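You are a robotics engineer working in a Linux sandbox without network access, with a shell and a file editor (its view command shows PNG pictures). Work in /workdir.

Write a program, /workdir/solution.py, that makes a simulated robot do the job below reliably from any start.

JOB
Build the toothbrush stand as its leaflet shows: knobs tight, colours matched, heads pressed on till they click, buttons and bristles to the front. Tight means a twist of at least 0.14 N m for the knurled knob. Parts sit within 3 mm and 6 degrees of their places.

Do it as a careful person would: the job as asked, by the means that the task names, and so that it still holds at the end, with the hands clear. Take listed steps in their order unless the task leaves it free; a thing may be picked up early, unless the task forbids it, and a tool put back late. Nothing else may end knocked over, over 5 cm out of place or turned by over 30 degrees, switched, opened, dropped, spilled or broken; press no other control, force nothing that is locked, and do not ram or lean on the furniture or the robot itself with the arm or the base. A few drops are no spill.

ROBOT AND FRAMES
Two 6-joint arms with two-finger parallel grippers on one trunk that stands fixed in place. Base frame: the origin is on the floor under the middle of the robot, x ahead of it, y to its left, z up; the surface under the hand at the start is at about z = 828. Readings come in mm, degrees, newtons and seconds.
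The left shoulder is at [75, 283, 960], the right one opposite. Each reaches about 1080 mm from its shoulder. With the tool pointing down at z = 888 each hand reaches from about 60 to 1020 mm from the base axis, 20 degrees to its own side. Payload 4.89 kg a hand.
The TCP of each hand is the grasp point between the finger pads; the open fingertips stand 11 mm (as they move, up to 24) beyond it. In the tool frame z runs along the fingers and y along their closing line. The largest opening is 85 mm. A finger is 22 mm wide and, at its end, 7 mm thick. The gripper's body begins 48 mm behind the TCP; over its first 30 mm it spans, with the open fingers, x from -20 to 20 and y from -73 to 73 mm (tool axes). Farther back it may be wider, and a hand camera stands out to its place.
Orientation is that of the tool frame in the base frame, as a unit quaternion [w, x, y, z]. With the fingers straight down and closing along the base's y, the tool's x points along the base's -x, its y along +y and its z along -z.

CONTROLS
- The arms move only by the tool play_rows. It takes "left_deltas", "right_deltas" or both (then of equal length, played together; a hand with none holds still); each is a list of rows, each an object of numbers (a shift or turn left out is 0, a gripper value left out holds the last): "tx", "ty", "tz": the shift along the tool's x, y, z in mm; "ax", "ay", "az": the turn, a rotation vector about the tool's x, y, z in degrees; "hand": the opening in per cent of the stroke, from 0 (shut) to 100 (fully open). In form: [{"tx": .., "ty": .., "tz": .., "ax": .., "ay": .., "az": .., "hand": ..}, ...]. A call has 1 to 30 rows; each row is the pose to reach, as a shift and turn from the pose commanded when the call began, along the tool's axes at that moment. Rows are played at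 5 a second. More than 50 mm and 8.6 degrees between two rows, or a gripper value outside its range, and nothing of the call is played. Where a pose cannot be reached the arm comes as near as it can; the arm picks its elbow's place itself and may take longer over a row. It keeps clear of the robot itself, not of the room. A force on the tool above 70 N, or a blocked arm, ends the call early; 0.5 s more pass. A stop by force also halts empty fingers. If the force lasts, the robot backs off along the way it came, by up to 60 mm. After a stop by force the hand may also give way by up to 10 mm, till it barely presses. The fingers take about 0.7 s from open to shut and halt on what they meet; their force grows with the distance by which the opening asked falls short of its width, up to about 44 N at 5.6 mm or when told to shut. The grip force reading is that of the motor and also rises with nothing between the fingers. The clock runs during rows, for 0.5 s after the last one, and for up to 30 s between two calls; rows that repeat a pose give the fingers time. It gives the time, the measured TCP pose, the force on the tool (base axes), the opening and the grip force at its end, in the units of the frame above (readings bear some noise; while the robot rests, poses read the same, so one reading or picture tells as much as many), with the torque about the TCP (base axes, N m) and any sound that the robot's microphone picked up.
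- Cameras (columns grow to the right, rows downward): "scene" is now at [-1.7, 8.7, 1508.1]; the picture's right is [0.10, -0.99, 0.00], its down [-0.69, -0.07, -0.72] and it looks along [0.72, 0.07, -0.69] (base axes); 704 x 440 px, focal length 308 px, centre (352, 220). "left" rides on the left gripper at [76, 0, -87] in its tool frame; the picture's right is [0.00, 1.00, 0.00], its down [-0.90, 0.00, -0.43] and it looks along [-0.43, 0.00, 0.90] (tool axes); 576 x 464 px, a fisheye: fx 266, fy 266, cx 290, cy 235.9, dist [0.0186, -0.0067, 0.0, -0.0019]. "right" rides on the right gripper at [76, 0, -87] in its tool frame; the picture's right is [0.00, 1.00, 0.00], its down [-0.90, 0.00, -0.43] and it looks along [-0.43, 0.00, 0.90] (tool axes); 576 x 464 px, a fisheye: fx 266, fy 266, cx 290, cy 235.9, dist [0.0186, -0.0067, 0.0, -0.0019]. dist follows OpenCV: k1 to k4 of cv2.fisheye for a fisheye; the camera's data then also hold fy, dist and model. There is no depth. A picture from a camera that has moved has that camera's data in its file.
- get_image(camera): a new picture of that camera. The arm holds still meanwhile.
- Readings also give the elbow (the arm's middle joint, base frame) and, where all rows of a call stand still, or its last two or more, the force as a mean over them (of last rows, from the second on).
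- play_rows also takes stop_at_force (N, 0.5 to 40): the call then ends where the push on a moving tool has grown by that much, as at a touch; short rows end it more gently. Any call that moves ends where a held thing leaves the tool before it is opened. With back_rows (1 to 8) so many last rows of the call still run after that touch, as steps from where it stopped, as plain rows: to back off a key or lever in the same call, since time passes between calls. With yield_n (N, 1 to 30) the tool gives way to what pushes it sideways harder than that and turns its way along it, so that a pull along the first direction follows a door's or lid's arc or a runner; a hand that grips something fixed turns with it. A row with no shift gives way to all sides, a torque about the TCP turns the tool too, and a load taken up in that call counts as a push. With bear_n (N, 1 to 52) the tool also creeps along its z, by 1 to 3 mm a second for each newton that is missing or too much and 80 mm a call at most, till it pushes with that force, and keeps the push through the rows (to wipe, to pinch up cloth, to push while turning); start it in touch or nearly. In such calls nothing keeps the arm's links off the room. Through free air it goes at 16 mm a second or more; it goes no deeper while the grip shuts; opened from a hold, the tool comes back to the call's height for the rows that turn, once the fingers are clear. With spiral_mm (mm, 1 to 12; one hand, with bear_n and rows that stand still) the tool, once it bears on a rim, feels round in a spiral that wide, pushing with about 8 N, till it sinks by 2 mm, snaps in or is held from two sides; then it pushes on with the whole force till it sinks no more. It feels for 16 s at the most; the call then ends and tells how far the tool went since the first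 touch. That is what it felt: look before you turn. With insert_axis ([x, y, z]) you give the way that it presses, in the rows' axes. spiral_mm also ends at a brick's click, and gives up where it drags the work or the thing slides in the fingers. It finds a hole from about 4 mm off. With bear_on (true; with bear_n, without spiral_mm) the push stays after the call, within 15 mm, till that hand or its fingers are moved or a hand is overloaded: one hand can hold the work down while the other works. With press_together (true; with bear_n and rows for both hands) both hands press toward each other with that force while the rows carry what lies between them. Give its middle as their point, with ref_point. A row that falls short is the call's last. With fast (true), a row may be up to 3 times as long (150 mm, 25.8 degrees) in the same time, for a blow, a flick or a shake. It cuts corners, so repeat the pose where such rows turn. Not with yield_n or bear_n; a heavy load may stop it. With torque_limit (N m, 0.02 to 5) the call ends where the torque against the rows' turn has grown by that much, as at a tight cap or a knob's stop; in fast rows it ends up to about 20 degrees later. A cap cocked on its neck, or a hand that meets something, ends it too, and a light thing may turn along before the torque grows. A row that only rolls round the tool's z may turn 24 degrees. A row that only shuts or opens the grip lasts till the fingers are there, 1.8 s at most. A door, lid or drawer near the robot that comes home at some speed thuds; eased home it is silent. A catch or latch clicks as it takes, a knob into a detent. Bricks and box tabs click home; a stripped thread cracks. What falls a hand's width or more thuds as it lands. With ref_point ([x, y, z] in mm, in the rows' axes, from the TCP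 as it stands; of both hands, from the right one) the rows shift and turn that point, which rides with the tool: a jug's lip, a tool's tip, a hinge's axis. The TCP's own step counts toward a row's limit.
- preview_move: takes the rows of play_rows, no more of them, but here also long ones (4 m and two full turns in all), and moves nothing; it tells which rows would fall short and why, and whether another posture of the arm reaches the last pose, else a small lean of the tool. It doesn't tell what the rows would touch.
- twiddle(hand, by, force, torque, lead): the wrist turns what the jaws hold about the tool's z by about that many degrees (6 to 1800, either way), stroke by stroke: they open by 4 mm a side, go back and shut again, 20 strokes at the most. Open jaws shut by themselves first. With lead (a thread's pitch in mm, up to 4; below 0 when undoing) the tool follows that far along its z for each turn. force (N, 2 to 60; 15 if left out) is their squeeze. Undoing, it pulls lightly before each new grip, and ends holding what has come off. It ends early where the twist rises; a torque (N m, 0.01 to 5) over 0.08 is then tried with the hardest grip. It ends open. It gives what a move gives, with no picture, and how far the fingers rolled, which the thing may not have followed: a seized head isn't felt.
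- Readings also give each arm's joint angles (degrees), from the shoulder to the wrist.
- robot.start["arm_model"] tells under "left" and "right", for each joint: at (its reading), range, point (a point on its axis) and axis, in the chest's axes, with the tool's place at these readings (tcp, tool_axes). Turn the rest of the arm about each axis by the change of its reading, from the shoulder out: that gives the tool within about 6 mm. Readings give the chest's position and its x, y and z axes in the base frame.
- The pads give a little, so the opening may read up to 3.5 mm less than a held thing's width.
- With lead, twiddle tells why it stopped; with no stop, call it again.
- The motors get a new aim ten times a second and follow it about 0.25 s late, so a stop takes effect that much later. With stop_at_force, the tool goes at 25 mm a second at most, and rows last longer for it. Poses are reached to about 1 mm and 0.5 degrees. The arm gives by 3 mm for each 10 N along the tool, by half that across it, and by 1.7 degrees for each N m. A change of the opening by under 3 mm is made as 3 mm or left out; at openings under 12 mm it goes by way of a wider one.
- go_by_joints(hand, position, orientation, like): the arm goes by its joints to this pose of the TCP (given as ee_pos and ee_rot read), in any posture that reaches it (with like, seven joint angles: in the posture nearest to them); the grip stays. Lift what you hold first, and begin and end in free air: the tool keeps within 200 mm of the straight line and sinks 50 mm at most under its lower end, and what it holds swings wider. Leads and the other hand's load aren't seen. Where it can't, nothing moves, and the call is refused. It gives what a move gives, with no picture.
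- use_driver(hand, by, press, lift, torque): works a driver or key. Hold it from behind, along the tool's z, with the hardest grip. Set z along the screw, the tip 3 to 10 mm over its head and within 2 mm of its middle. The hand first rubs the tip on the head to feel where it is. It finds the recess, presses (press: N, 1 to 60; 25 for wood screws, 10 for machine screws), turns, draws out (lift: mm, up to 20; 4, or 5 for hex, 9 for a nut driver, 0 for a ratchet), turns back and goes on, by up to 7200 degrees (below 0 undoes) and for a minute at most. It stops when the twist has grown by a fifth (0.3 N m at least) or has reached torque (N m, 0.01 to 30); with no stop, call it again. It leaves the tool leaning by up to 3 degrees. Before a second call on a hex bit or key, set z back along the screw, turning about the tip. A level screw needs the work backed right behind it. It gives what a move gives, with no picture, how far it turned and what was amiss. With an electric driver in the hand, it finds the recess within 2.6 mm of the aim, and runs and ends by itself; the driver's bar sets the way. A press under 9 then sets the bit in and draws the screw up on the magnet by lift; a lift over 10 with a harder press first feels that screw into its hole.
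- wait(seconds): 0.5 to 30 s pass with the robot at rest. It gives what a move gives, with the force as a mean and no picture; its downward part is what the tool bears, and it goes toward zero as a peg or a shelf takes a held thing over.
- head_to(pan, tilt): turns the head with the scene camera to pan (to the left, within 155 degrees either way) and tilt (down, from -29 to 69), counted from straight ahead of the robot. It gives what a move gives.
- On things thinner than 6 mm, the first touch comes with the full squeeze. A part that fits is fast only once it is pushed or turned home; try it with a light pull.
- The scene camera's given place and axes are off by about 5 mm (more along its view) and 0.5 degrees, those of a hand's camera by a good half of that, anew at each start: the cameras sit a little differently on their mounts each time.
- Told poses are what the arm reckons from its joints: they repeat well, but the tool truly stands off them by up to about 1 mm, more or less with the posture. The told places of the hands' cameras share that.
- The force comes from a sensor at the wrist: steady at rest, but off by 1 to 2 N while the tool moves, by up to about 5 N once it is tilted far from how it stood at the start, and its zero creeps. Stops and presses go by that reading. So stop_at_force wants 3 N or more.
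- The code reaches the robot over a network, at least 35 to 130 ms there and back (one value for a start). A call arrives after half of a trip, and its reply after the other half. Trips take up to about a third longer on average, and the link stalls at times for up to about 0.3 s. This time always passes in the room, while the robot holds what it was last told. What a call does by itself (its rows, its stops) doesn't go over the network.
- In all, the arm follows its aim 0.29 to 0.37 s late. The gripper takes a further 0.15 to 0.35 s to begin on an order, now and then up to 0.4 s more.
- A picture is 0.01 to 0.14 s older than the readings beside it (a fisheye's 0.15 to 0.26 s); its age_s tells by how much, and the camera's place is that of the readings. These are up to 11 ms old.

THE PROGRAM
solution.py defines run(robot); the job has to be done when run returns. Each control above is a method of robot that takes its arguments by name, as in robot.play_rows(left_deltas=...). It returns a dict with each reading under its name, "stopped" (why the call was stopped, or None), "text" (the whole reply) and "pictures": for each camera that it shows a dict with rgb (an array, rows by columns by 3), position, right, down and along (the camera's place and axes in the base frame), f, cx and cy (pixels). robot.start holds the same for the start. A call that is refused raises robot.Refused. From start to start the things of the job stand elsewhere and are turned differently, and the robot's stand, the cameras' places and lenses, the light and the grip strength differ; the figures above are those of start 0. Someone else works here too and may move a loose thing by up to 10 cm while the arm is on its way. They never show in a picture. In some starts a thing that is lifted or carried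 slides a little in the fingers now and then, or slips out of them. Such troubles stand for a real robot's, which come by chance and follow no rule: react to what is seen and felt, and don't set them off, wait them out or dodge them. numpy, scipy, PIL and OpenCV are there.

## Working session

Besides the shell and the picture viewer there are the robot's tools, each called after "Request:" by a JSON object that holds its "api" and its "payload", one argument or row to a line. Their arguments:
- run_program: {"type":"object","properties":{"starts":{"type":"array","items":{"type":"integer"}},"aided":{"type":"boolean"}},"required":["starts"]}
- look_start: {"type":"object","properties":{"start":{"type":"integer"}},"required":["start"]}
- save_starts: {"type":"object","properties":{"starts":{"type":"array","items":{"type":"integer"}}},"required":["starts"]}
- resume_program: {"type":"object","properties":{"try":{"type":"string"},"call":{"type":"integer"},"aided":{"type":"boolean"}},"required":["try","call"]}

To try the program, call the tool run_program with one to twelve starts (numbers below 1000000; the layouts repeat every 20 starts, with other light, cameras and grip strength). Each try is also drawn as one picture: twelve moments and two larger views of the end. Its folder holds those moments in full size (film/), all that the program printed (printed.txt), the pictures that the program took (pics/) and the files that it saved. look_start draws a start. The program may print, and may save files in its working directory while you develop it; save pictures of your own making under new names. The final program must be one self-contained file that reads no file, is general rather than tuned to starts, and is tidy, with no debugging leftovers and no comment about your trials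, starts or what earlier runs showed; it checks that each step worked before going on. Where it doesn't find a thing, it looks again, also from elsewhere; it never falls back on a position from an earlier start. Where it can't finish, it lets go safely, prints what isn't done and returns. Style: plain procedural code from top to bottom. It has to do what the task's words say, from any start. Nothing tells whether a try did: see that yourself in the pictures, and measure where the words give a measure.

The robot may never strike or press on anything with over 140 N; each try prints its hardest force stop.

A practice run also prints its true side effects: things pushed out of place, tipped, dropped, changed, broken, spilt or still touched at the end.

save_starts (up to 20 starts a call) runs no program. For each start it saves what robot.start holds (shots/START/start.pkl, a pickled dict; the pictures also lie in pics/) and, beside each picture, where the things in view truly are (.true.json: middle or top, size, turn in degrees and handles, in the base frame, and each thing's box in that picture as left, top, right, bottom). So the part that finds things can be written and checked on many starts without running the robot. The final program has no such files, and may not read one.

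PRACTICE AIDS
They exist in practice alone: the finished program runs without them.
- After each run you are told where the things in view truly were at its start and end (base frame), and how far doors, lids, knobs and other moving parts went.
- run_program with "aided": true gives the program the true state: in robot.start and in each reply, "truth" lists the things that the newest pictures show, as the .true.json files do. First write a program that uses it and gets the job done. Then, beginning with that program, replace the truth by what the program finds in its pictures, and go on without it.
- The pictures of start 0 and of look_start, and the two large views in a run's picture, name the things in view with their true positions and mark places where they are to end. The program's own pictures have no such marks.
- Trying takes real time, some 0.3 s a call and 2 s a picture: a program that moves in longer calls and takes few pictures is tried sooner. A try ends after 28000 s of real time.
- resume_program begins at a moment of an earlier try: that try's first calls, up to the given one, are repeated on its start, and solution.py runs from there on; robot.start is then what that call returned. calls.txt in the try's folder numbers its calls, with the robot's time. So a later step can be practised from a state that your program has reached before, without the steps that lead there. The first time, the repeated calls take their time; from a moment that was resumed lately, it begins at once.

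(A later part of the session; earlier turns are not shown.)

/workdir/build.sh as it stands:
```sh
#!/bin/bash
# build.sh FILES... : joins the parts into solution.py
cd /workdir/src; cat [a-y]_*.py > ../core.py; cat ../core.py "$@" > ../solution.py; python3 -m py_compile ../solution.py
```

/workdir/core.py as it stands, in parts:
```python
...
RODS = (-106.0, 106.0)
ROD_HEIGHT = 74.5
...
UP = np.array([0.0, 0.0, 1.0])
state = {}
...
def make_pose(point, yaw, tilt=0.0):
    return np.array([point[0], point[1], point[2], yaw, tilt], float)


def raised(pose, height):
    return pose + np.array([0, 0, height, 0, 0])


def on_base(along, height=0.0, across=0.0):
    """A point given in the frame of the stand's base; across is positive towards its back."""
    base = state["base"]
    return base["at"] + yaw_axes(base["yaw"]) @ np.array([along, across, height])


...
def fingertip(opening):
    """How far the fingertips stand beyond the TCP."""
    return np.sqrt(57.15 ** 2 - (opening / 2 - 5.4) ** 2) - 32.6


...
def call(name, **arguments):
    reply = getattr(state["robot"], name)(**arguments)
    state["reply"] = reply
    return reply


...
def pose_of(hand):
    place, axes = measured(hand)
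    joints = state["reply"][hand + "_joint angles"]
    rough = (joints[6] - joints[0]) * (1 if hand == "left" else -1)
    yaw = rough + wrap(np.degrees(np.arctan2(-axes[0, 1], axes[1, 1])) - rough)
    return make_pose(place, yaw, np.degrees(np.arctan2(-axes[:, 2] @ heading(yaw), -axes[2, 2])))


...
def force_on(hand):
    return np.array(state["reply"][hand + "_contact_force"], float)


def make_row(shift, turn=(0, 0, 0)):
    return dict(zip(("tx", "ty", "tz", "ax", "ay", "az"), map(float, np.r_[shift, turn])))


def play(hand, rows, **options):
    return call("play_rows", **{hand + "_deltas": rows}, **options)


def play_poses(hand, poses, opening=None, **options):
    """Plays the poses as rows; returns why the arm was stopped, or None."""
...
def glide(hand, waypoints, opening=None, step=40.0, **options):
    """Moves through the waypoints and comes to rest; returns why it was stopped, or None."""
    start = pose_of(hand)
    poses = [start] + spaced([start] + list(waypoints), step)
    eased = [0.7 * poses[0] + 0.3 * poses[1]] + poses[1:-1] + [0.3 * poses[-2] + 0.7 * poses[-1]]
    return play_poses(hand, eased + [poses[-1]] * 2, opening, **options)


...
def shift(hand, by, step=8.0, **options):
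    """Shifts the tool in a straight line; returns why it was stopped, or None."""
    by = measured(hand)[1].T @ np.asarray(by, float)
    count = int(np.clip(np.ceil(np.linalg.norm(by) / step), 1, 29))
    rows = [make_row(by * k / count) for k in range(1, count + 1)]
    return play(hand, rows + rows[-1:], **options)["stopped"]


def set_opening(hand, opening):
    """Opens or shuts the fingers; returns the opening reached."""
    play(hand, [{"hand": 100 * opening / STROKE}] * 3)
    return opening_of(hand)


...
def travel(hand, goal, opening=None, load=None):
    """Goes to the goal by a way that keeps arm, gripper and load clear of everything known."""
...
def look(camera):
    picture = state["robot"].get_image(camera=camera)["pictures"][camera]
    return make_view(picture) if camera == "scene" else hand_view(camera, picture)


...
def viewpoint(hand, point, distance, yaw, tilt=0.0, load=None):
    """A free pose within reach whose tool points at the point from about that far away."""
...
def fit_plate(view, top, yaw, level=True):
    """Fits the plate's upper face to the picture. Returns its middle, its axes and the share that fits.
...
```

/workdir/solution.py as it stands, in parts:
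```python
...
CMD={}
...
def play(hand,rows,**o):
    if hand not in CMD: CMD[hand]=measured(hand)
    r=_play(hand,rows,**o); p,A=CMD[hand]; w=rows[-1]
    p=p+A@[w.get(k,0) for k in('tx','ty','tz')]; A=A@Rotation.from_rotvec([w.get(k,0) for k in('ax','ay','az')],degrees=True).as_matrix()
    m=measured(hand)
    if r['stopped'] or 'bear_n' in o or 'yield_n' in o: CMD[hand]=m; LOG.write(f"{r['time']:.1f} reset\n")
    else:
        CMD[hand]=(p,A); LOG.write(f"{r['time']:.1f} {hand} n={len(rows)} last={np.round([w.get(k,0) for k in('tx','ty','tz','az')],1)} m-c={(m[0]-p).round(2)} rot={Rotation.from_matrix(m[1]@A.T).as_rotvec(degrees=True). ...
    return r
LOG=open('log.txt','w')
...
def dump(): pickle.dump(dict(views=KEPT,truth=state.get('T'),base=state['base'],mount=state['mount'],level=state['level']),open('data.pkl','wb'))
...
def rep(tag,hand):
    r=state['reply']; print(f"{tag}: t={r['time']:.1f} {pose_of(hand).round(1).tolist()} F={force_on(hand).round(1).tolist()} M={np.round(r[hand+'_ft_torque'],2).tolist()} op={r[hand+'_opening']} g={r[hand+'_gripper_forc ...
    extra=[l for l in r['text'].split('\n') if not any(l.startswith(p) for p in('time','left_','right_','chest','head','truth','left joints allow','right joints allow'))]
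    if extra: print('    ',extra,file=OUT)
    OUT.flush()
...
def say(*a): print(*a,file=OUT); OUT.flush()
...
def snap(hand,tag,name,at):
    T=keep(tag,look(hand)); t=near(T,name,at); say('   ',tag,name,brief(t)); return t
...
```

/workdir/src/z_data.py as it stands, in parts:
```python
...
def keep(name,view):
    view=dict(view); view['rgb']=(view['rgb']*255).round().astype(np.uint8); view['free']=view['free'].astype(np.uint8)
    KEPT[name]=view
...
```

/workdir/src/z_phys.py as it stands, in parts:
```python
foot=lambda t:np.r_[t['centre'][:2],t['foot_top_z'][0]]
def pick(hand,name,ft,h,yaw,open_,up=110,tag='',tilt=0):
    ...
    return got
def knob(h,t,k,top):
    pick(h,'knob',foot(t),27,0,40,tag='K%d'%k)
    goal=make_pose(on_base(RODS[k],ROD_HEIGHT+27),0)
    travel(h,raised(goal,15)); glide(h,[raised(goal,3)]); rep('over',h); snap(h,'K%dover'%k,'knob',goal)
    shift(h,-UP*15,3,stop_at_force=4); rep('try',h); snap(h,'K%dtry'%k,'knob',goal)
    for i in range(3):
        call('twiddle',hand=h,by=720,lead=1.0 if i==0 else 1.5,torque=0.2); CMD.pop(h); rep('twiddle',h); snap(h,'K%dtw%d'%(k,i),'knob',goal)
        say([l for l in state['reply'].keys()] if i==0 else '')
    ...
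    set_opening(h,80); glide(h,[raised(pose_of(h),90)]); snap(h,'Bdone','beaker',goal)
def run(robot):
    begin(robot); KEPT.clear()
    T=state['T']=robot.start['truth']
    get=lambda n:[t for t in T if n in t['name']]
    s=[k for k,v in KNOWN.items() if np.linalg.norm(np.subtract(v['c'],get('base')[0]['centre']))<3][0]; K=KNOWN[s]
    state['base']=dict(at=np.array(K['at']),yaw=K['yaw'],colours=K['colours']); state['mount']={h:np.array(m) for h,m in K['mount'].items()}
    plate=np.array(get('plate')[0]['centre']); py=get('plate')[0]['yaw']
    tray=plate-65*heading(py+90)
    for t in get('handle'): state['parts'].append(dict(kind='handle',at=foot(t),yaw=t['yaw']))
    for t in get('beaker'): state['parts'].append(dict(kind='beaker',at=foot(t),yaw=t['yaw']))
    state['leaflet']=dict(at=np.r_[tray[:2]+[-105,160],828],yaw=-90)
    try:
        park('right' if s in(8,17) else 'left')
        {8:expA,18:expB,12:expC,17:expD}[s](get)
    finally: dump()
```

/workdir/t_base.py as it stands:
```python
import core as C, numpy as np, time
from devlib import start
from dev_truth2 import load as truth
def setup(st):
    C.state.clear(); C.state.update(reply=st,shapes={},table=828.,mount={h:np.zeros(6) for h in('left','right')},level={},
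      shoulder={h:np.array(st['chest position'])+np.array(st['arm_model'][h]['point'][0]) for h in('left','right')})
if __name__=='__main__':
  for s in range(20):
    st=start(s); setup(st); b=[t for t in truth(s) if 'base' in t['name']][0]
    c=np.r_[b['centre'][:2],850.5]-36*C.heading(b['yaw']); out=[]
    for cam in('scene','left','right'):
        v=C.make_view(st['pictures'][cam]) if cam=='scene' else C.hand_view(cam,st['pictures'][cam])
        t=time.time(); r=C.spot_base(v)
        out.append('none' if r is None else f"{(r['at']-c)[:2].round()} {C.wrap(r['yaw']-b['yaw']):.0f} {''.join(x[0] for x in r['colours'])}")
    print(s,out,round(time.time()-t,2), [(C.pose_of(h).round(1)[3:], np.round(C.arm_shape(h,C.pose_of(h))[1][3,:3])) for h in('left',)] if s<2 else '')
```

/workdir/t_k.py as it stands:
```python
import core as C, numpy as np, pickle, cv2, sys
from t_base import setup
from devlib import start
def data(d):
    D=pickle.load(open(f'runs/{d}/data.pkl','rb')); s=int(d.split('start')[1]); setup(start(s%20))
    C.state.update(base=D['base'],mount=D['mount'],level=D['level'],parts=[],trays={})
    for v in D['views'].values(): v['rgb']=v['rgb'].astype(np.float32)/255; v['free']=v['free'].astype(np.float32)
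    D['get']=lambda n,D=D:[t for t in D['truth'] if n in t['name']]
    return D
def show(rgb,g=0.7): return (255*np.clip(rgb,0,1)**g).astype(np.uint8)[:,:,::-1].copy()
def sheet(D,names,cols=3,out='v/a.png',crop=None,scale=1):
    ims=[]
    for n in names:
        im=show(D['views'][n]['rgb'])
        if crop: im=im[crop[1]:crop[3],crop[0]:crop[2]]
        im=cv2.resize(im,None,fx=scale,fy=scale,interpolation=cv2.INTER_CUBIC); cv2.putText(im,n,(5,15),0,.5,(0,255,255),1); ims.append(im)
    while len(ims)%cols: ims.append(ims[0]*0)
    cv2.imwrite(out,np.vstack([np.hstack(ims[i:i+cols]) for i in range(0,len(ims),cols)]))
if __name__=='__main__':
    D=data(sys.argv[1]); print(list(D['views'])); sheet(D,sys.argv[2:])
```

```bash
cd /workdir; for s in 18 12; do echo == $s; cat runs/009_start$s/out.txt | cut -c1-330; done; head -30 runs/009_start17/log.txt
```

```text
== 18
    h0pre pink brush head ([609.0, -432.0, 866.0], -93.0, 0)
down: t=8.1 [609.0, -432.2, 882.3, -2.9, -0.1] F=[-0.1, -0.2, -0.3] M=[0.02, -0.02, -0.02] op=30.0 g=0.1
shut: t=10.1 [608.9, -432.3, 882.2, -3.4, -0.1] F=[0.3, 0.3, -0.3] M=[-0.04, 0.04, 0.0] op=12.7 g=44.7
    h0shut pink brush head ([609.0, -432.0, 866.0], -93.0, 0)
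up: t=12.1 [609.1, -432.1, 941.7, -2.9, 0.3] F=[-0.9, -0.2, -1.2] M=[0.04, -0.15, -0.01] op=12.7 g=44.2
    h0held pink brush head ([609.0, -432.0, 925.0], -93.0, 1)
over: t=15.6 [716.3, -251.0, 1036.8, -2.9, -0.3] F=[0.2, 0.5, -0.9] M=[-0.06, 0.03, -0.01] op=12.7 g=44.7
    h0over pink brush head ([717.0, -251.0, 1020.0], -93.0, 0)
try: t=17.3 [716.4, -251.1, 1025.3, -2.9, -0.2] F=[0.0, -0.2, -1.0] M=[0.02, -0.01, 0.0] op=12.7 g=44.4
     ["stopped in row 5 (right hand): the force on the tool changed by as much as was asked; the commanded pose now lies on the row's line, as far along as the tool got"]
    h0try pink brush head ([717.0, -251.0, 1009.0], -93.0, 0)
push: t=18.7 [716.4, -251.2, 1025.1, -2.9, -0.3] F=[0.0, -0.5, 2.2] M=[0.04, 0.02, 0.0] op=12.7 g=44.6
push: t=19.9 [716.4, -251.2, 1025.1, -2.9, -0.5] F=[-0.3, -0.6, 6.6] M=[0.02, 0.02, 0.01] op=12.7 g=44.8
push: t=21.2 [716.3, -251.3, 1022.3, -2.9, -0.3] F=[0.2, -0.1, 5.2] M=[-0.02, 0.07, -0.03] op=12.7 g=44.9
push: t=22.4 [716.3, -251.4, 1021.4, -2.9, -0.3] F=[-0.7, -0.4, 5.7] M=[0.01, -0.05, -0.02] op=12.7 g=44.5
push: t=23.5 [716.3, -251.4, 1019.5, -2.9, -0.3] F=[-0.4, -0.1, 6.6] M=[-0.04, 0.01, -0.04] op=12.7 g=44.6
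push: t=24.7 [716.5, -251.5, 1018.7, -2.9, -0.3] F=[-0.9, 0.2, 9.2] M=[-0.1, 0.0, -0.02] op=12.7 g=44.5
push: t=25.8 [716.7, -251.5, 1018.3, -2.9, -0.5] F=[-1.3, -0.1, 12.0] M=[-0.07, 0.02, -0.02] op=12.7 g=44.1
push: t=27.1 [716.6, -251.3, 1018.1, -2.9, -0.5] F=[-1.6, 0.2, 15.3] M=[-0.11, 0.05, -0.03] op=12.7 g=44.9
    h0pushed pink brush head ([717.0, -251.0, 1001.0], -93.0, 0)
open: t=29.6 [716.5, -251.3, 1018.2, -2.9, -0.5] F=[0.3, 0.4, 0.2] M=[-0.07, 0.01, -0.02] op=30.0 g=0.0
    h0done pink brush head ([715.0, -252.0, 1001.0], -93.0, 1)
    h1pre orange brush head ([613.0, -370.0, 866.0], -93.0, 0)
down: t=36.1 [613.2, -369.8, 877.3, -3.2, -25.3] F=[-0.4, -1.0, 0.4] M=[0.1, -0.09, 0.03] op=30.0 g=0.0
shut: t=38.0 [613.2, -369.8, 877.3, -3.2, -25.3] F=[-0.5, -0.8, 0.7] M=[0.06, -0.08, 0.03] op=13.2 g=45.0
    h1shut orange brush head ([613.0, -370.0, 866.0], -93.0, 0)
up: t=40.1 [613.1, -370.0, 936.9, -3.3, -25.0] F=[0.3, -1.1, -0.1] M=[0.1, -0.01, 0.04] op=13.2 g=44.9
    h1held orange brush head ([613.0, -370.0, 925.0], -93.0, 0)
over: t=42.9 [712.4, -313.8, 1031.0, -2.9, -25.0] F=[-0.2, -0.8, 0.0] M=[0.08, -0.06, 0.06] op=13.2 g=44.8
    h1over orange brush head ([712.0, -314.0, 1020.0], -93.0, 0)
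try: t=44.6 [712.7, -313.9, 1020.5, -2.8, -25.1] F=[-0.7, -0.7, -0.9] M=[0.06, -0.15, 0.04] op=13.2 g=45.3
     ["stopped in row 5 (right hand): the force on the tool changed by as much as was asked; the commanded pose now lies on the row's line, as far along as the tool got"]
    h1try orange brush head ([712.0, -314.0, 1009.0], -93.0, 0)
spiral: t=62.1 [711.7, -316.4, 1013.6, -3.6, -25.3] F=[0.1, -0.1, 7.2] M=[0.11, -0.09, 0.05] op=13.2 g=44.7
     ['the right tool went since the first touch: [-1.1, -2.5, -6.7]']
    h1pushed orange brush head ([712.0, -316.0, 1002.0], -94.0, 0)
open: t=64.3 [711.6, -316.4, 1013.6, -3.6, -25.3] F=[0.3, -0.9, 0.5] M=[0.09, 0.01, 0.04] op=30.0 g=0.0
    h1done orange brush head ([712.0, -313.0, 1002.0], -94.0, 1)
    h2pre blue brush head ([617.0, -308.0, 866.0], -93.0, 0)
down: t=70.5 [617.9, -307.6, 881.6, -3.0, 0.1] F=[-1.1, -0.1, 0.8] M=[-0.01, -0.18, -0.01] op=30.0 g=0.1
shut: t=72.4 [618.0, -307.7, 881.6, -3.0, 0.1] F=[-1.3, -0.3, 0.7] M=[0.02, -0.23, -0.01] op=12.7 g=45.0
    h2shut blue brush head ([617.0, -308.0, 866.0], -93.0, 0)
up: t=74.4 [617.0, -307.5, 942.0, -3.0, 0.1] F=[0.1, 0.4, 0.1] M=[-0.06, 0.01, -0.01] op=12.7 g=45.2
    h2held blue brush head ([616.0, -308.0, 926.0], -93.0, 1)
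over: t=77.9 [709.2, -376.7, 1036.5, 36.8, -0.5] F=[-0.6, 0.0, 0.0] M=[-0.01, -0.09, -0.03] op=12.7 g=45.5
    h2over blue brush head ([708.0, -377.0, 1021.0], -54.0, 1)
try: t=79.6 [709.3, -376.5, 1024.4, 36.8, -0.4] F=[-0.4, -0.1, -1.3] M=[0.0, -0.08, -0.02] op=12.7 g=44.7
     ["stopped in row 5 (right hand): the force on the tool changed by as much as was asked; the commanded pose now lies on the row's line, as far along as the tool got"]
    h2try blue brush head ([708.0, -377.0, 1009.0], -54.0, 1)
spiral: t=87.5 [709.0, -376.3, 1011.8, 36.8, -0.8] F=[-1.5, 0.3, 3.7] M=[-0.04, 0.04, 0.0] op=12.7 g=45.0
     ['the right tool went since the first touch: [-0.4, 0.1, -12.5]', 'heard: snap', 'stopped in row 3 (right hand): it sank and bears again, or is held from two sides; the commanded pose is now the measured one']
    h2pushed blue brush head ([708.0, -377.0, 996.0], -54.0, 1)
open: t=89.5 [708.9, -376.4, 1010.8, 36.8, -0.8] F=[-0.5, 0.7, -0.2] M=[-0.11, -0.09, 0.0] op=30.5 g=0.0
    h2done blue brush head ([708.0, -377.0, 996.0], -54.0, 1)
== 12
    H0pre pink brush handle ([671.0, -205.0, 907.0], -90.0, 0)
down: t=6.9 [671.3, -205.7, 940.1, 0.0, 0.0] F=[0.2, -0.3, 0.2] M=[0.07, 0.04, 0.02] op=44.5 g=0.0
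shut: t=8.8 [671.2, -205.7, 940.2, 0.0, 0.0] F=[0.6, 0.1, 0.7] M=[0.0, 0.08, 0.02] op=25.9 g=44.3
    H0shut pink brush handle ([671.0, -206.0, 907.0], -90.0, 1)
up: t=11.1 [670.5, -204.6, 1049.6, 0.0, 0.0] F=[-0.1, 0.2, -1.4] M=[-0.03, -0.01, -0.01] op=25.9 g=44.7
    H0held pink brush handle ([671.0, -205.0, 1017.0], -90.0, 1)
over: t=14.5 [636.9, 87.4, 1013.9, 5.8, 0.0] F=[0.0, 0.2, -0.6] M=[-0.02, 0.02, 0.01] op=0.0 g=35.3
     ['heard: thud', 'stopped in row 14 (right hand): the held thing left the tool; the commanded pose is now the measured one']
    H0over pink brush handle ([601.0, 172.0, 863.0], -158.0, 90)
try: t=16.7 [636.8, 87.1, 994.0, 5.8, -0.1] F=[-0.2, 0.0, 0.1] M=[-0.01, -0.01, 0.01] op=0.0 g=35.4
    H0try pink brush handle ([601.0, 172.0, 863.0], -158.0, 90)
more: t=18.0 [636.9, 87.2, 989.9, 5.8, -0.1] F=[0.1, 0.4, 0.2] M=[-0.06, 0.02, 0.01] op=0.0 g=35.2
open: t=19.9 [636.9, 87.2, 989.9, 5.8, -0.1] F=[0.0, 0.2, 0.2] M=[-0.03, 0.01, 0.01] op=44.2 g=0.0
    H0done pink brush handle ([601.0, 172.0, 863.0], -158.0, 90)
    H1pre blue brush handle ([671.0, -329.0, 907.0], -90.0, 0)
down: t=28.5 [671.4, -328.9, 940.8, -89.9, 25.0] F=[0.0, 0.8, -0.8] M=[-0.03, 0.0, 0.03] op=44.2 g=0.1
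shut: t=30.4 [671.4, -328.9, 940.9, -90.2, 25.0] F=[0.2, 0.5, -0.4] M=[-0.01, 0.04, 0.04] op=25.9 g=44.7
    H1shut blue brush handle ([671.0, -329.0, 907.0], -90.0, 0)
up: t=32.7 [671.0, -328.7, 1049.8, -89.8, 25.0] F=[0.1, 0.4, -2.5] M=[0.04, 0.03, 0.02] op=25.9 g=45.3
    H1held blue brush handle ([671.0, -329.0, 1016.0], -90.0, 0)
over: t=37.7 [633.0, 132.2, 983.8, -84.3, 25.4] F=[0.5, 1.1, 20.0] M=[-0.05, 0.22, 0.03] op=25.9 g=44.3
    H1over blue brush handle ([633.0, 132.0, 950.0], -85.0, 0)
try: t=39.6 [632.4, 132.4, 958.8, -84.3, 25.0] F=[-0.3, 0.5, 0.3] M=[0.01, -0.06, 0.0] op=25.9 g=45.0
     ["stopped in row 7 (right hand): the force on the tool changed by as much as was asked; the commanded pose now lies on the row's line, as far along as the tool got"]
    H1try blue brush handle ([632.0, 132.0, 925.0], -85.0, 0)
more: t=41.0 [632.3, 132.2, 958.7, -84.3, 25.1] F=[-0.9, 0.3, 6.9] M=[-0.05, 0.01, 0.02] op=25.9 g=45.1
open: t=43.1 [632.4, 132.2, 958.7, -84.3, 25.1] F=[0.2, 0.9, -0.8] M=[-0.04, 0.03, 0.03] op=43.5 g=0.1
    H1done blue brush handle ([632.0, 132.0, 925.0], -85.0, 0)
    H2pre green brush handle ([670.0, -391.0, 907.0], -90.0, 0)
down: t=51.5 [670.5, -390.7, 940.4, -89.8, -0.0] F=[0.2, -0.1, 0.0] M=[0.0, 0.04, 0.01] op=43.5 g=0.2
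shut: t=53.4 [670.5, -390.7, 940.5, -89.8, -0.0] F=[0.2, -0.2, 0.0] M=[0.01, 0.08, 0.0] op=25.9 g=44.5
    H2shut green brush handle ([670.0, -391.0, 907.0], -90.0, 0)
up: t=55.7 [669.9, -390.9, 1049.9, -89.8, 0.0] F=[0.5, 0.2, -1.4] M=[-0.02, 0.1, -0.02] op=25.9 g=45.5
    H2held green brush handle ([670.0, -391.0, 1016.0], -90.0, 0)
over: t=60.5 [644.5, 42.4, 972.1, -84.7, 0.2] F=[0.5, 0.1, -1.0] M=[-0.01, 0.09, 0.01] op=25.9 g=44.7
    H2over green brush handle ([645.0, 42.0, 939.0], -85.0, 0)
try: t=62.1 [643.3, 42.8, 960.5, -84.6, 0.2] F=[-2.4, 0.1, -1.6] M=[-0.01, 0.32, 0.01] op=25.9 g=45.1
     ["stopped in row 5 (right hand): the force on the tool changed by as much as was asked; the commanded pose now lies on the row's line, as far along as the tool got"]
    H2try green brush handle ([643.0, 43.0, 927.0], -85.0, 1)
more: t=63.7 [643.1, 42.9, 958.5, -84.6, 0.1] F=[-4.5, -0.2, 2.9] M=[-0.03, 0.54, 0.02] op=25.9 g=44.2
open: t=65.8 [643.2, 42.8, 958.5, -84.6, 0.2] F=[0.2, -0.1, 0.1] M=[0.03, 0.06, 0.04] op=43.5 g=0.1
    H2done green brush handle ([642.0, 43.0, 925.0], -85.0, 0)
2.8 right n=10 last=[ 146.9 -209.    -2.6    0. ] m-c=[-0.3  0.6 -0.6] rot=[ 0.11 -0.    0.  ] pos=[ 379.7 -399.4 1147.4]
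5.5 left n=10 last=[-1.515e+02 -2.034e+02  7.020e+01  1.000e-01] m-c=[ 0.11 -0.69  0.12] rot=[0.11 0.11 0.11] pos=[ 678.4  -12.8 1050.8]
6.7 left n=2 last=[0. 0. 0. 0.] m-c=[ 0.11 -0.49  0.22] rot=[0.11 0.11 0.11] pos=[ 678.4  -12.6 1050.9]
7.8 left n=2 last=[0. 0. 0. 0.] m-c=[ 0.11 -0.59  0.22] rot=[0.11 0.11 0.11] pos=[ 678.4  -12.7 1050.9]
8.9 left n=2 last=[0. 0. 0. 0.] m-c=[ 0.11 -0.49  0.22] rot=[0.11 0.11 0.11] pos=[ 678.4  -12.6 1050.9]
10.0 left n=2 last=[0.3 0.  0.  0. ] m-c=[ 0.41 -0.49  0.22] rot=[0.11 0.11 0.11] pos=[ 678.4  -12.6 1050.9]
11.1 left n=2 last=[0.3 0.  0.  0. ] m-c=[ 0.71 -0.49  0.22] rot=[0.11 0.11 0.11] pos=[ 678.4  -12.6 1050.9]
12.2 left n=2 last=[0.3 0.  0.  0. ] m-c=[-0.19 -0.49  0.32] rot=[0.11 0.11 0.11] pos=[ 677.2  -12.6 1051. ]
13.3 left n=2 last=[0.3 0.  0.  0. ] m-c=[ 0.21 -0.49  0.32] rot=[0.11 0.11 0.11] pos=[ 677.3  -12.6 1051. ]
14.4 left n=2 last=[-0.3  0.   0.   0. ] m-c=[-0.09 -0.49  0.32] rot=[0.11 0.11 0.11] pos=[ 677.3  -12.6 1051. ]
15.5 left n=2 last=[-0.3  0.   0.   0. ] m-c=[-0.39 -0.49  0.32] rot=[0.11 0.11 0.11] pos=[ 677.3  -12.6 1051. ]
16.6 left n=2 last=[-0.3  0.   0.   0. ] m-c=[ 0.31 -0.39  0.22] rot=[0.11 0.11 0.11] pos=[ 678.3  -12.5 1050.9]
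17.7 left n=2 last=[-0.3  0.   0.   0. ] m-c=[ 0.01 -0.39  0.22] rot=[0.11 0.11 0.11] pos=[ 678.3  -12.5 1050.9]
18.9 left n=2 last=[0. 1. 0. 0.] m-c=[ 0.11 -0.59  0.12] rot=[0.11 0.11 0.11] pos=[ 678.4  -11.7 1050.8]
20.0 left n=2 last=[0. 1. 0. 0.] m-c=[-0.09 -0.49  0.32] rot=[0.11 0.11 0.11] pos=[ 678.2  -10.6 1051. ]
21.1 left n=2 last=[ 0. -1.  0.  0.] m-c=[-0.09 -0.49  0.32] rot=[0.11 0.11 0.11] pos=[ 678.2  -11.6 1051. ]
22.2 left n=2 last=[ 0. -1.  0.  0.] m-c=[ 0.01 -0.39  0.32] rot=[0.11 0.11 0.11] pos=[ 678.3  -12.5 1051. ]
23.3 left n=2 last=[0. 0. 1. 0.] m-c=[ 0.21 -0.49  0.22] rot=[0.11 0.11 0.11] pos=[ 678.5  -12.6 1049.9]
24.4 left n=2 last=[0. 0. 1. 0.] m-c=[ 0.11 -0.49 -0.08] rot=[0.11 0.11 0.11] pos=[ 678.4  -12.6 1048.6]
25.5 left n=2 last=[ 0.  0. -1.  0.] m-c=[-0.09 -0.49  0.32] rot=[0.11 0.11 0.11] pos=[ 678.2  -12.6 1050. ]
26.6 left n=2 last=[ 0.  0. -1.  0.] m-c=[ 0.01 -0.59  0.32] rot=[0.11 0.11 0.11] pos=[ 678.3  -12.7 1051. ]
30.2 left n=14 last=[7.730e+01 4.247e+02 8.300e+01 1.000e-01] m-c=[ 0.5  -0.38  0.12] rot=[0.11 0.23 0.23] pos=[601.5 412.2 967.8]
32.6 left n=8 last=[ 1.300e+00 -2.000e-01  1.088e+02  1.000e-01] m-c=[0.26 0.03 0.33] rot=[ 0.11 -0.23 -0.11] pos=[600.2 412.2 859.2]
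34.3 left n=3 last=[0 0 0 0] m-c=[0.26 0.03 0.33] rot=[ 0.11 -0.23 -0.11] pos=[600.2 412.2 859.2]
36.7 left n=8 last=[  -0.7   -0.2 -109.8   -0.3] m-c=[ 0.42 -0.09  0.23] rot=[ 0.11 -0.23  0.  ] pos=[600.6 412.1 968.9]
41.5 left n=19 last=[-1.416e+02 -5.083e+02  1.700e+00  1.000e-01] m-c=[ 0.26 -0.25  0.  ] rot=[-0.11  0.    0.12] pos=[743.  -96.1 967.4]
43.0 left n=4 last=[-0.2  0.2 12.2  0.1] m-c=[-0.11 -0.64  0.72] rot=[-0.34  0.11  0.23] pos=[742.8 -96.3 955.9]
44.8 reset
```

```bash
cd /workdir; python3 - <<'E'
from t_k import *
D=data('009_start18'); E=data('009_start12'); D['views'].update(E['views'])
sheet(D,['h0pre','h0over','h0done','h1pre','h1over','h2done','H0pre','H0held','H1pre','H1over','H2over','H2done'],cols=4,crop=(60,20,520,440))
E
```

```text
(no output)
```

View /workdir/v/a.png

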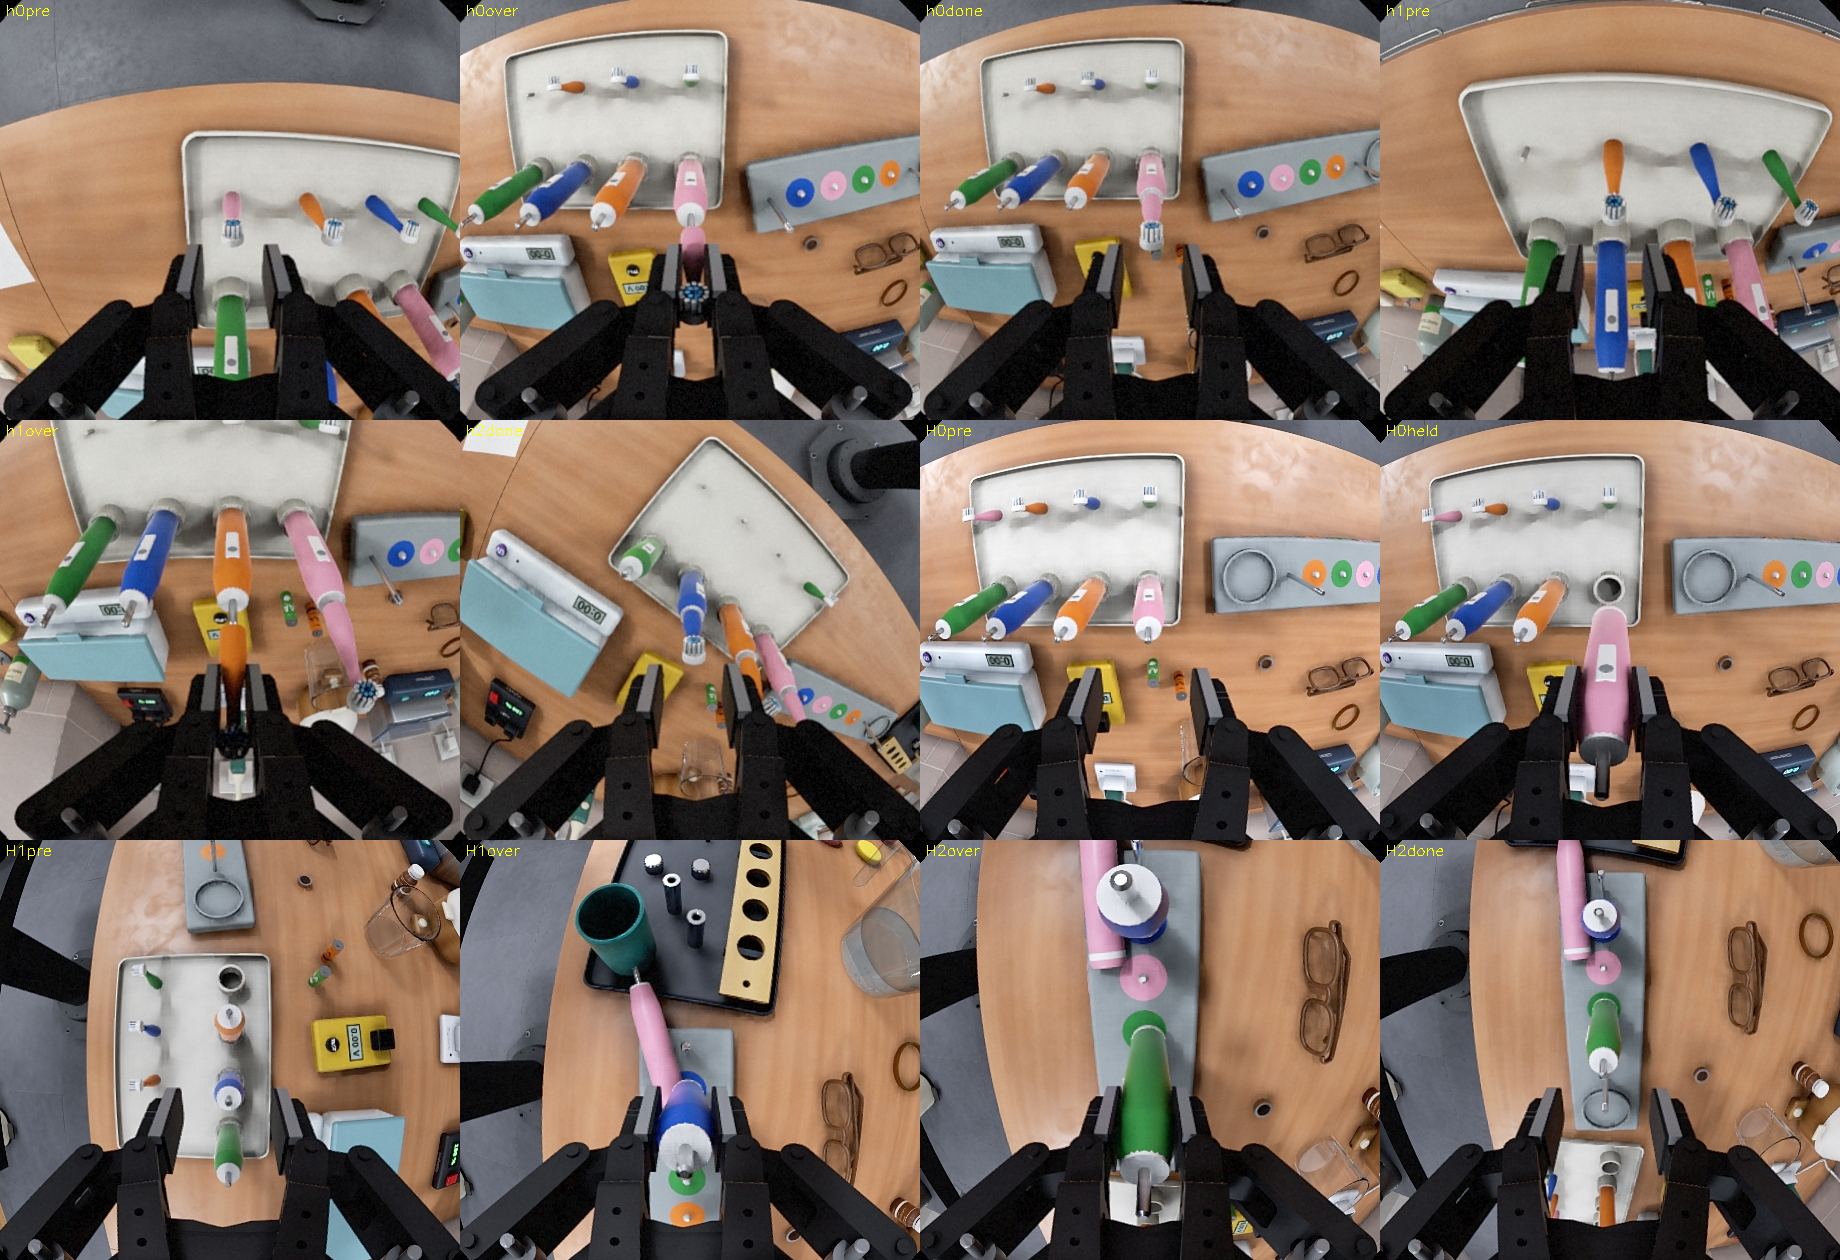

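```bash
cd /workdir; cat runs/009_start8/pics/$(ls runs/009_start8/pics | grep json | sed -n 8p); echo; python3 - <<'E'
from t_k import *
D=data('009_start8'); v=D['views']['Pover']; print(v['told'],v['reply']['left_ee_rot'],v['reply']['left_ee_pos']); print(v['reply']['text'])
E
cat runs/009_start8/log.txt | head -24
```

```text
{"position": [510.0, 298.1, 1075.2], "right": [0.0036, 1.0, 0.0047], "down": [0.9024, -0.0052, 0.4309], "along": [0.4309, 0.0027, -0.9024], "f": 266.0, "cx": 290.0, "cy": 235.9, "fy": 266.0, "dist": [0.0186, -0.0067, 0.0, -0.0019], "model": "fisheye", "age_s": 0.228}
(array([ 659.3,  -50.9, 1037.4]), array([[-0.999 , -0.0388, -0.0233],
       [-0.045 ,  0.9002,  0.433 ],
       [ 0.0041,  0.4336, -0.9011]])) [0.001, 0.723, -0.691, -0.002] [656.2, 25.7, 950.7]
time: 80.7
left_ee_pos: [656.2, 25.7, 950.7]
left_ee_rot: [0.001, 0.723, -0.691, -0.002]
left_contact_force: [0.4, -0.1, -1.0]
left_ft_torque: [-0.01, 0.05, 0.0]
left_opening: 48.1
left_gripper_force: 50.8
left_joint angles: [22.7, 32.9, 0.0, 75.4, 108.1, 90.0, 115.3]
left_elbow: [271.0, 324.0, 1317.1]
right_ee_pos: [380.0, -399.4, 1147.6]
right_ee_rot: [0.0, 0.0, 1.0, 0.0]
right_contact_force: [0.5, 0.0, 0.1]
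right_ft_torque: [0.02, 0.08, 0.01]
right_opening: 85.3
right_gripper_force: 0.1
right_joint angles: [-21.0, -27.6, 0.0, 109.8, 82.2, 90.0, -21.0]
right_elbow: [-120.9, -342.9, 1337.0]
left joints allow a turn about the tool's z of: [290.0, -60.0]
chest position: [0.1, 0.2, 959.9]
chest axes: [[1.0, 0.0, 0.0], [0.0, 1.0, 0.0], [0.0, 0.0, 1.0]]
head pan, tilt: [-0.3, 43.2]
2.7 right n=10 last=[ 202.  -186.5  -26.2    0. ] m-c=[ 0.1  0.6 -0.5] rot=[0. 0. 0.] pos=[ 380.1 -399.4 1147.5]
6.7 left n=16 last=[-81.4 199.2 185.2 -90. ] m-c=[-0.4  0.2 -0.3] rot=[-0.08  0.24  0.16] pos=[592.6 428.2 988.7]
9.1 left n=8 last=[  0.   -0.9 109.7   0.2] m-c=[-0.37  0.15 -0.  ] rot=[-0.08 -0.08  0.32] pos=[593.5 428.1 879.3]
11.2 left n=3 last=[0 0 0 0] m-c=[-0.37  0.15 -0.  ] rot=[-0.08 -0.08 -0.24] pos=[593.5 428.1 879.3]
13.6 left n=8 last=[ 1.000e-01 -1.000e-01 -1.097e+02 -4.000e-01] m-c=[-0.32  0.4  -0.3 ] rot=[-0.08 -0.08 -0.08] pos=[593.2 428.1 988.7]
17.7 left n=16 last=[297.5 -56.6   1.7  90.2] m-c=[-0.07  0.05 -0.09] rot=[-0.08  0.15  0.26] pos=[651.3 130.5 986.7]
19.6 left n=6 last=[-0.1 -0.  25.   0. ] m-c=[-0.04  0.11 -0.59] rot=[-0.08  0.15  0.26] pos=[651.4 130.6 961.2]
21.7 left n=7 last=[-0.3 -0.  64.7  0. ] m-c=[-0.2  -0.18  0.02] rot=[-0.08  0.15  0.26] pos=[651.4 130.4 897.1]
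23.4 left n=3 last=[0 0 0 0] m-c=[-0.2  -0.18  0.02] rot=[-0.08  0.15  0.26] pos=[651.4 130.4 897.1]
25.1 left n=5 last=[  0.3   0.  -70.    0. ] m-c=[ 0.08 -0.08  0.42] rot=[-0.08  0.15  0.26] pos=[651.5 130.4 967.5]
27.8 left n=9 last=[ 64.6 168.  -21.2   0.3] m-c=[-0.04  0.25 -0.55] rot=[0.15 0.15 0.03] pos=[586.6 298.6 988.1]
30.2 left n=8 last=[  0.6  -1.  109.1  -0.2] m-c=[0.08 0.43 0.05] rot=[-0.19  0.15 -0.2 ] pos=[586.4 297.9 879.6]
32.1 left n=3 last=[0 0 0 0] m-c=[ 0.08  0.33 -0.05] rot=[-0.19  0.15 -0.2 ] pos=[586.4 297.8 879.5]
34.5 left n=8 last=[   0.4   -0.5 -109.5   -0.2] m-c=[-0.53  0.41  0.05] rot=[ 0.04 -0.08  0.15] pos=[585.1 297.7 989.1]
38.0 left n=13 last=[-7.360e+01 -3.791e+02  9.000e-01  3.000e-01] m-c=[-0.48  0.38 -0.16] rot=[-0.08  0.03  0.03] pos=[660.1 -81.2 986.9]
39.8 reset
60.1 reset
61.2 left n=2 last=[ 0.  -0.   0.7  0. ] m-c=[0.   0.   0.71] rot=[0. 0. 0.] pos=[656.5 -82.8 897.2]
63.1 left n=3 last=[0 0 0 0] m-c=[ 0.    0.   -0.39] rot=[0. 0. 0.] pos=[656.5 -82.8 896.1]
64.8 left n=5 last=[ -0.4   0.  -70.   -0. ] m-c=[ 0.3   0.1  -0.49] rot=[ 0. -0. -0.] pos=[656.8 -82.7 966. ]
69.4 left n=18 last=[-70.  403.3 -12.  -95.5] m-c=[0.4  0.2  0.08] rot=[ 0.   -0.    0.11] pos=[730.1 320.1 979. ]
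71.8 left n=8 last=[1.000e-01 1.000e-01 1.106e+02 1.000e-01] m-c=[ 0.4  -0.1   0.44] rot=[ 0.   -0.    0.05] pos=[730.  319.7 868.8]
73.7 left n=3 last=[0 0 0 0] m-c=[ 0.4  -0.1   0.64] rot=[ 0.01 -0.16  0.05] pos=[730.  319.7 869. ]
76.1 left n=8 last=[-3.000e-01 -3.000e-01 -1.094e+02 -1.000e-01] m-c=[-0.01 -0.21  0.1 ] rot=[-0.01  0.16 -0.01] pos=[729.9 319.9 977.9]
```

```bash
cd /workdir; python3 - <<'E'
s=open('src/dev.txt').read()
s=s.replace("pos={m[0].round(1)}\\n","pos={pose_of(hand).round(2).tolist()} j={r[hand+'_joint angles']}\\n")
s=s.replace("if r['stopped'] or 'bear_n'","if r['stopped'] or 'torque_limit' in o or 'bear_n'")
open('src/dev.txt','w').write(s)
s=open('src/z_phys.py').read()
head=s[:s.index('def knob(')]; tail=s[s.index('def run('):]
mid='''
def settle(hand,pose,tries=3,tol=.3,ang=.15):
    for i in range(tries):
        p=pose_of(hand); e=pose-p
        if np.linalg.norm(e[:2])<tol and abs(e[2])<.8 and np.abs(e[3:]).max()<ang: break
        play_poses(hand,[raised(pose,4),pose,pose]); say('      settle',e.round(2),(pose-pose_of(hand)).round(2))
def stroke(h,by,per,**o):
    n=int(np.ceil(abs(by)/per)); play(h,[make_row((0,0,0),(0,0,by*k/n)) for k in range(1,n+1)]+[make_row((0,0,0),(0,0,by))],**o)
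def expA(get):
    h='left'; py=get('plate')[0]['yaw']
    for k,t in enumerate(get('spacer')):
        pick(h,'spacer',foot(t),47,90 if t['centre'][1]>400 else 0,35,tag='S%d'%k)
        goal=make_pose(on_base(RODS[k],ROD_HEIGHT+47),0)
        travel(h,raised(goal,8)); settle(h,raised(goal,4)); rep('over',h); snap(h,'S%dover'%k,'spacer',goal)
        for dx in (0,1,-1,2,-2):
            if dx: play_poses(h,[raised(pose_of(h),3),raised(goal,2)+[dx,0,0,0,0],raised(goal,2)+[dx,0,0,0,0]])
            shift(h,-UP*14,5,stop_at_force=4); rep('try',h)
            if not state['reply']['stopped']: break
        shift(h,(0,0,on_base(0,47-1)[2]-pose_of(h)[2]),14); rep('home',h)
        set_opening(h,35); glide(h,[raised(pose_of(h),70)]); snap(h,'S%ddone'%k,'spacer',goal)
    g=fingertip(48)+1
    pick(h,'plate',foot(get('plate')[0]),g,py+180,66,tag='P')
    goal=make_pose(on_base(0,ROD_HEIGHT+g),state['base']['yaw']+180)
    travel(h,raised(goal,10)); v=look(h); keep('Pover0',v); p=pose_of(h)
    top,A,share=fit_plate(v,p[:3]-UP*(g-8),p[3],level=False); yaw=np.degrees(np.arctan2(A[1,0],A[0,0]))
    say('in hand',(top-p[:3]).round(2),round(yaw-p[3],2),A[2,0].round(3),share)
    goal[:2]-=(top-p[:3])[:2]; goal[3]-=yaw-p[3]
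    settle(h,raised(goal,4),4); rep('over',h); snap(h,'Pover','plate',goal); say(goal)
    shift(h,-UP*10,3,stop_at_force=3); rep('try',h); snap(h,'Ptry','plate',goal)
    shift(h,-UP*16,4,stop_at_force=6); rep('home',h); snap(h,'Phome','plate',goal)
    set_opening(h,66); glide(h,[raised(pose_of(h),80)]); snap(h,'Pdone','plate',goal); dump()
    state['parts'].append(dict(kind='plate',at=on_base(0,55),yaw=state['base']['yaw']))
    pick(h,'knob',foot(get('knob')[0]),27,0,40,tag='K')
    goal=make_pose(on_base(RODS[0],ROD_HEIGHT+27),135)
    travel(h,raised(goal,8)); settle(h,raised(goal,4)); rep('over',h); snap(h,'Kover','knob',goal)
    shift(h,-UP*15,3,stop_at_force=4); rep('try',h); snap(h,'Ktry','knob',goal)
    for i in range(9):
        set_opening(h,20); rep('grip',h)
        stroke(h,300,24 if i<5 else 12,torque_limit=0.1); rep('stroke %d'%i,h); snap(h,'Ks%d'%i,'knob',goal)
        if state['reply']['stopped']: break
        play(h,[{'hand':100*30/85}]*2); rep('open',h)
        play(h,[make_row((0,0,0),(0,0,-60*k)) for k in (1,2,3,4,5,5)],fast=True); rep('back',h)
        play_poses(h,[raised(pose_of(h),-0.85)]*1)
    for i in range(3):
        play(h,[make_row((0,0,0))]*3); rep('still',h); say(state['reply'][h+'_mean force'])
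        stroke(h,3,3); rep('more',h); snap(h,'Km%d'%i,'knob',goal)
        if abs(state['reply'][h+'_ft_torque'][2])>0.25: break
    call('twiddle',hand=h,by=120,lead=1.0,torque=0.2); CMD.pop(h,0); rep('twiddle',h); snap(h,'Ktw','knob',goal)
def views(h,tag,name,at):
    for n,(yaw,tilt,d) in enumerate(((0,0,190),(70,0,130),(-70,0,130))):
        travel(h,viewpoint(h,np.r_[at[:2],835],d,yaw,tilt),85); t=snap(h,tag+'v%d'%n,name,at)
        if t and n==0: at=np.array(t['centre'],float)
def drop(h,name,t,hh,where,tag):
    pick(h,name,foot(t),hh,0,80 if name=='beaker' else 40,tag=tag)
    travel(h,make_pose(where+UP*hh-[0,20,0],0)); play(h,[dict(make_row((0,20*k,0)),hand=80) for k in (1,2,3)]); rep('dropped',h)
    views(h,tag,name,where)
def expD(get):
    h='left'
    p=make_pose(on_base(0,200),0); travel(h,p,40)
    for d in [(0.25,0,0,0)]*8+[(0,0.25,0,0)]*8+[(0,0,0,0.12)]*8: play(h,[make_row(d[:3],(0,0,d[3]))])
    for i in range(6): play(h,[make_row((0,0,-5)),make_row((0.2,0,0)),make_row((0.2,0,0))])
    for i in range(4): play(h,[make_row((3,3,-5),(0,0,2)),make_row((0.2,0,0)),make_row((0.2,0,0))])
    B=state['base']['at']
    drop(h,'spacer',get('spacer')[0],47,np.r_[620,130,940],'D0')
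    drop(h,'knob',get('knob')[0],27,np.r_[720,150,940],'D1'); dump()
    drop(h,'spacer',get('spacer')[1],47,np.r_[B[:2]+[0,-40],940],'D2')
    drop(h,'knob',get('knob')[1],27,np.r_[B[:2]+[-20,20],940],'D3'); dump()
    state['parts']=[p for p in state['parts'] if p['kind']!='beaker']
    drop(h,'beaker',get('beaker')[0],75,np.r_[640,140,900],'D4')
def expC(get):
    h='right'; B=state['base']['at']
    t=get('pink brush head')[0]; drop(h,'pink brush head',t,50,np.r_[600,-150,1000],'D0')
    t=get('blue brush head')[0]; drop(h,'blue brush head',t,50,np.r_[B[:2],1000],'D1'); dump()
    for n,c in enumerate(('orange','green')):
        t=get(c+' brush head')[0]; got=pick(h,c+' brush head',foot(t),50,0,30,tag='C%d'%n)
        for i in range(2):
            glide(h,[raised(got,170),make_pose(np.r_[B[:2],1060],0)],step=30); rep('carry',h); snap(h,'C%d_%da'%(n,i),c+' brush head',pose_of(h))
            glide(h,[raised(got,170)],step=30); rep('carry',h); snap(h,'C%d_%db'%(n,i),c+' brush head',pose_of(h))
        set_opening(h,40)
    state['parts']=[p for p in state['parts'] if p['at'][1]<-300]
    t=get('pink brush handle')[0]; drop(h,'pink brush handle',t,108,np.r_[620,-130,930],'D2'); dump()
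    t=get('orange brush handle')[0]; drop(h,'orange brush handle',t,108,np.r_[B[:2],930],'D3')
def expB(get):
    h='right'
    t=get('green brush head')[0]
    for n,(yaw,tilt,d) in enumerate(((0,-35,45),(-90,50,60))):
        travel(h,viewpoint(h,foot(t)+UP*40,d,yaw,tilt),85); snap(h,'side%d'%n,'green brush head',foot(t))
    for n,(c,tilt,hh) in enumerate((('pink',0,52),('orange',-25,52),('blue',-15,56))):
        t=get(c+' brush head')[0]; H=get(c+' brush handle')[0]; y=t['yaw']+90
        got=pick(h,c+' brush head',foot(t),hh,y,30,up=60,tag='h%d'%n,tilt=tilt)
        goal=make_pose(foot(H)+UP*(150+hh),y,tilt)+[0,1.5*(n==2),0,0,0]
        glide(h,[raised(got,170),raised(goal,15),raised(goal,4)]); rep('over',h); snap(h,'h%dover'%n,c+' brush head',goal)
        shift(h,-UP*20,5,stop_at_force=4); rep('try',h); snap(h,'h%dtry'%n,c+' brush head',goal)
        if n==0:
            play(h,[make_row((0,0,0))]*3,bear_n=30); rep('bear30',h); snap(h,'h%dbear'%n,c+' brush head',goal)
            play(h,[make_row((0,0,0))]*3,bear_n=45); rep('bear45',h)
        else:
            for i in range(10):
                shift(h,-UP*(12 if i==0 else 5),4); rep('push',h)
                if 'snap' in state['reply']['text'] or force_on(h)[2]>45: break
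        say(list(state['reply']))
        snap(h,'h%dpushed'%n,c+' brush head',goal)
        shift(h,UP*force_on(h)[2]*0.4,5); rep('relief',h)
        set_opening(h,30); rep('open',h); glide(h,[raised(pose_of(h),60)]); snap(h,'h%ddone'%n,c+' brush head',goal); dump()
    state['parts']=[p for p in state['parts'] if p['at'][1]>-400]
    t=get('green brush handle')[0]; got=pick(h,'green brush handle',foot(t),100,0,44,tag='L',tilt=-40,up=130)
    spot=np.r_[640,-150,828+13.5]
    glide(h,[make_pose(got[:3]+[-60,0,170],0,-40),make_pose(spot+UP*170,-90,-40),make_pose(spot+UP*170,-90,50),make_pose(spot+UP*20,-90,50)]); rep('lying over',h); snap(h,'Lover','green brush handle',spot)
'''
open('src/z_phys.py','w').write(head+mid[:mid.index("    state['parts']=[p for p in state['parts'] if p['at'][1]>-400]")]+tail)
E
./build.sh known.txt dev.txt z_phys.py
```

```text
(no output)
```

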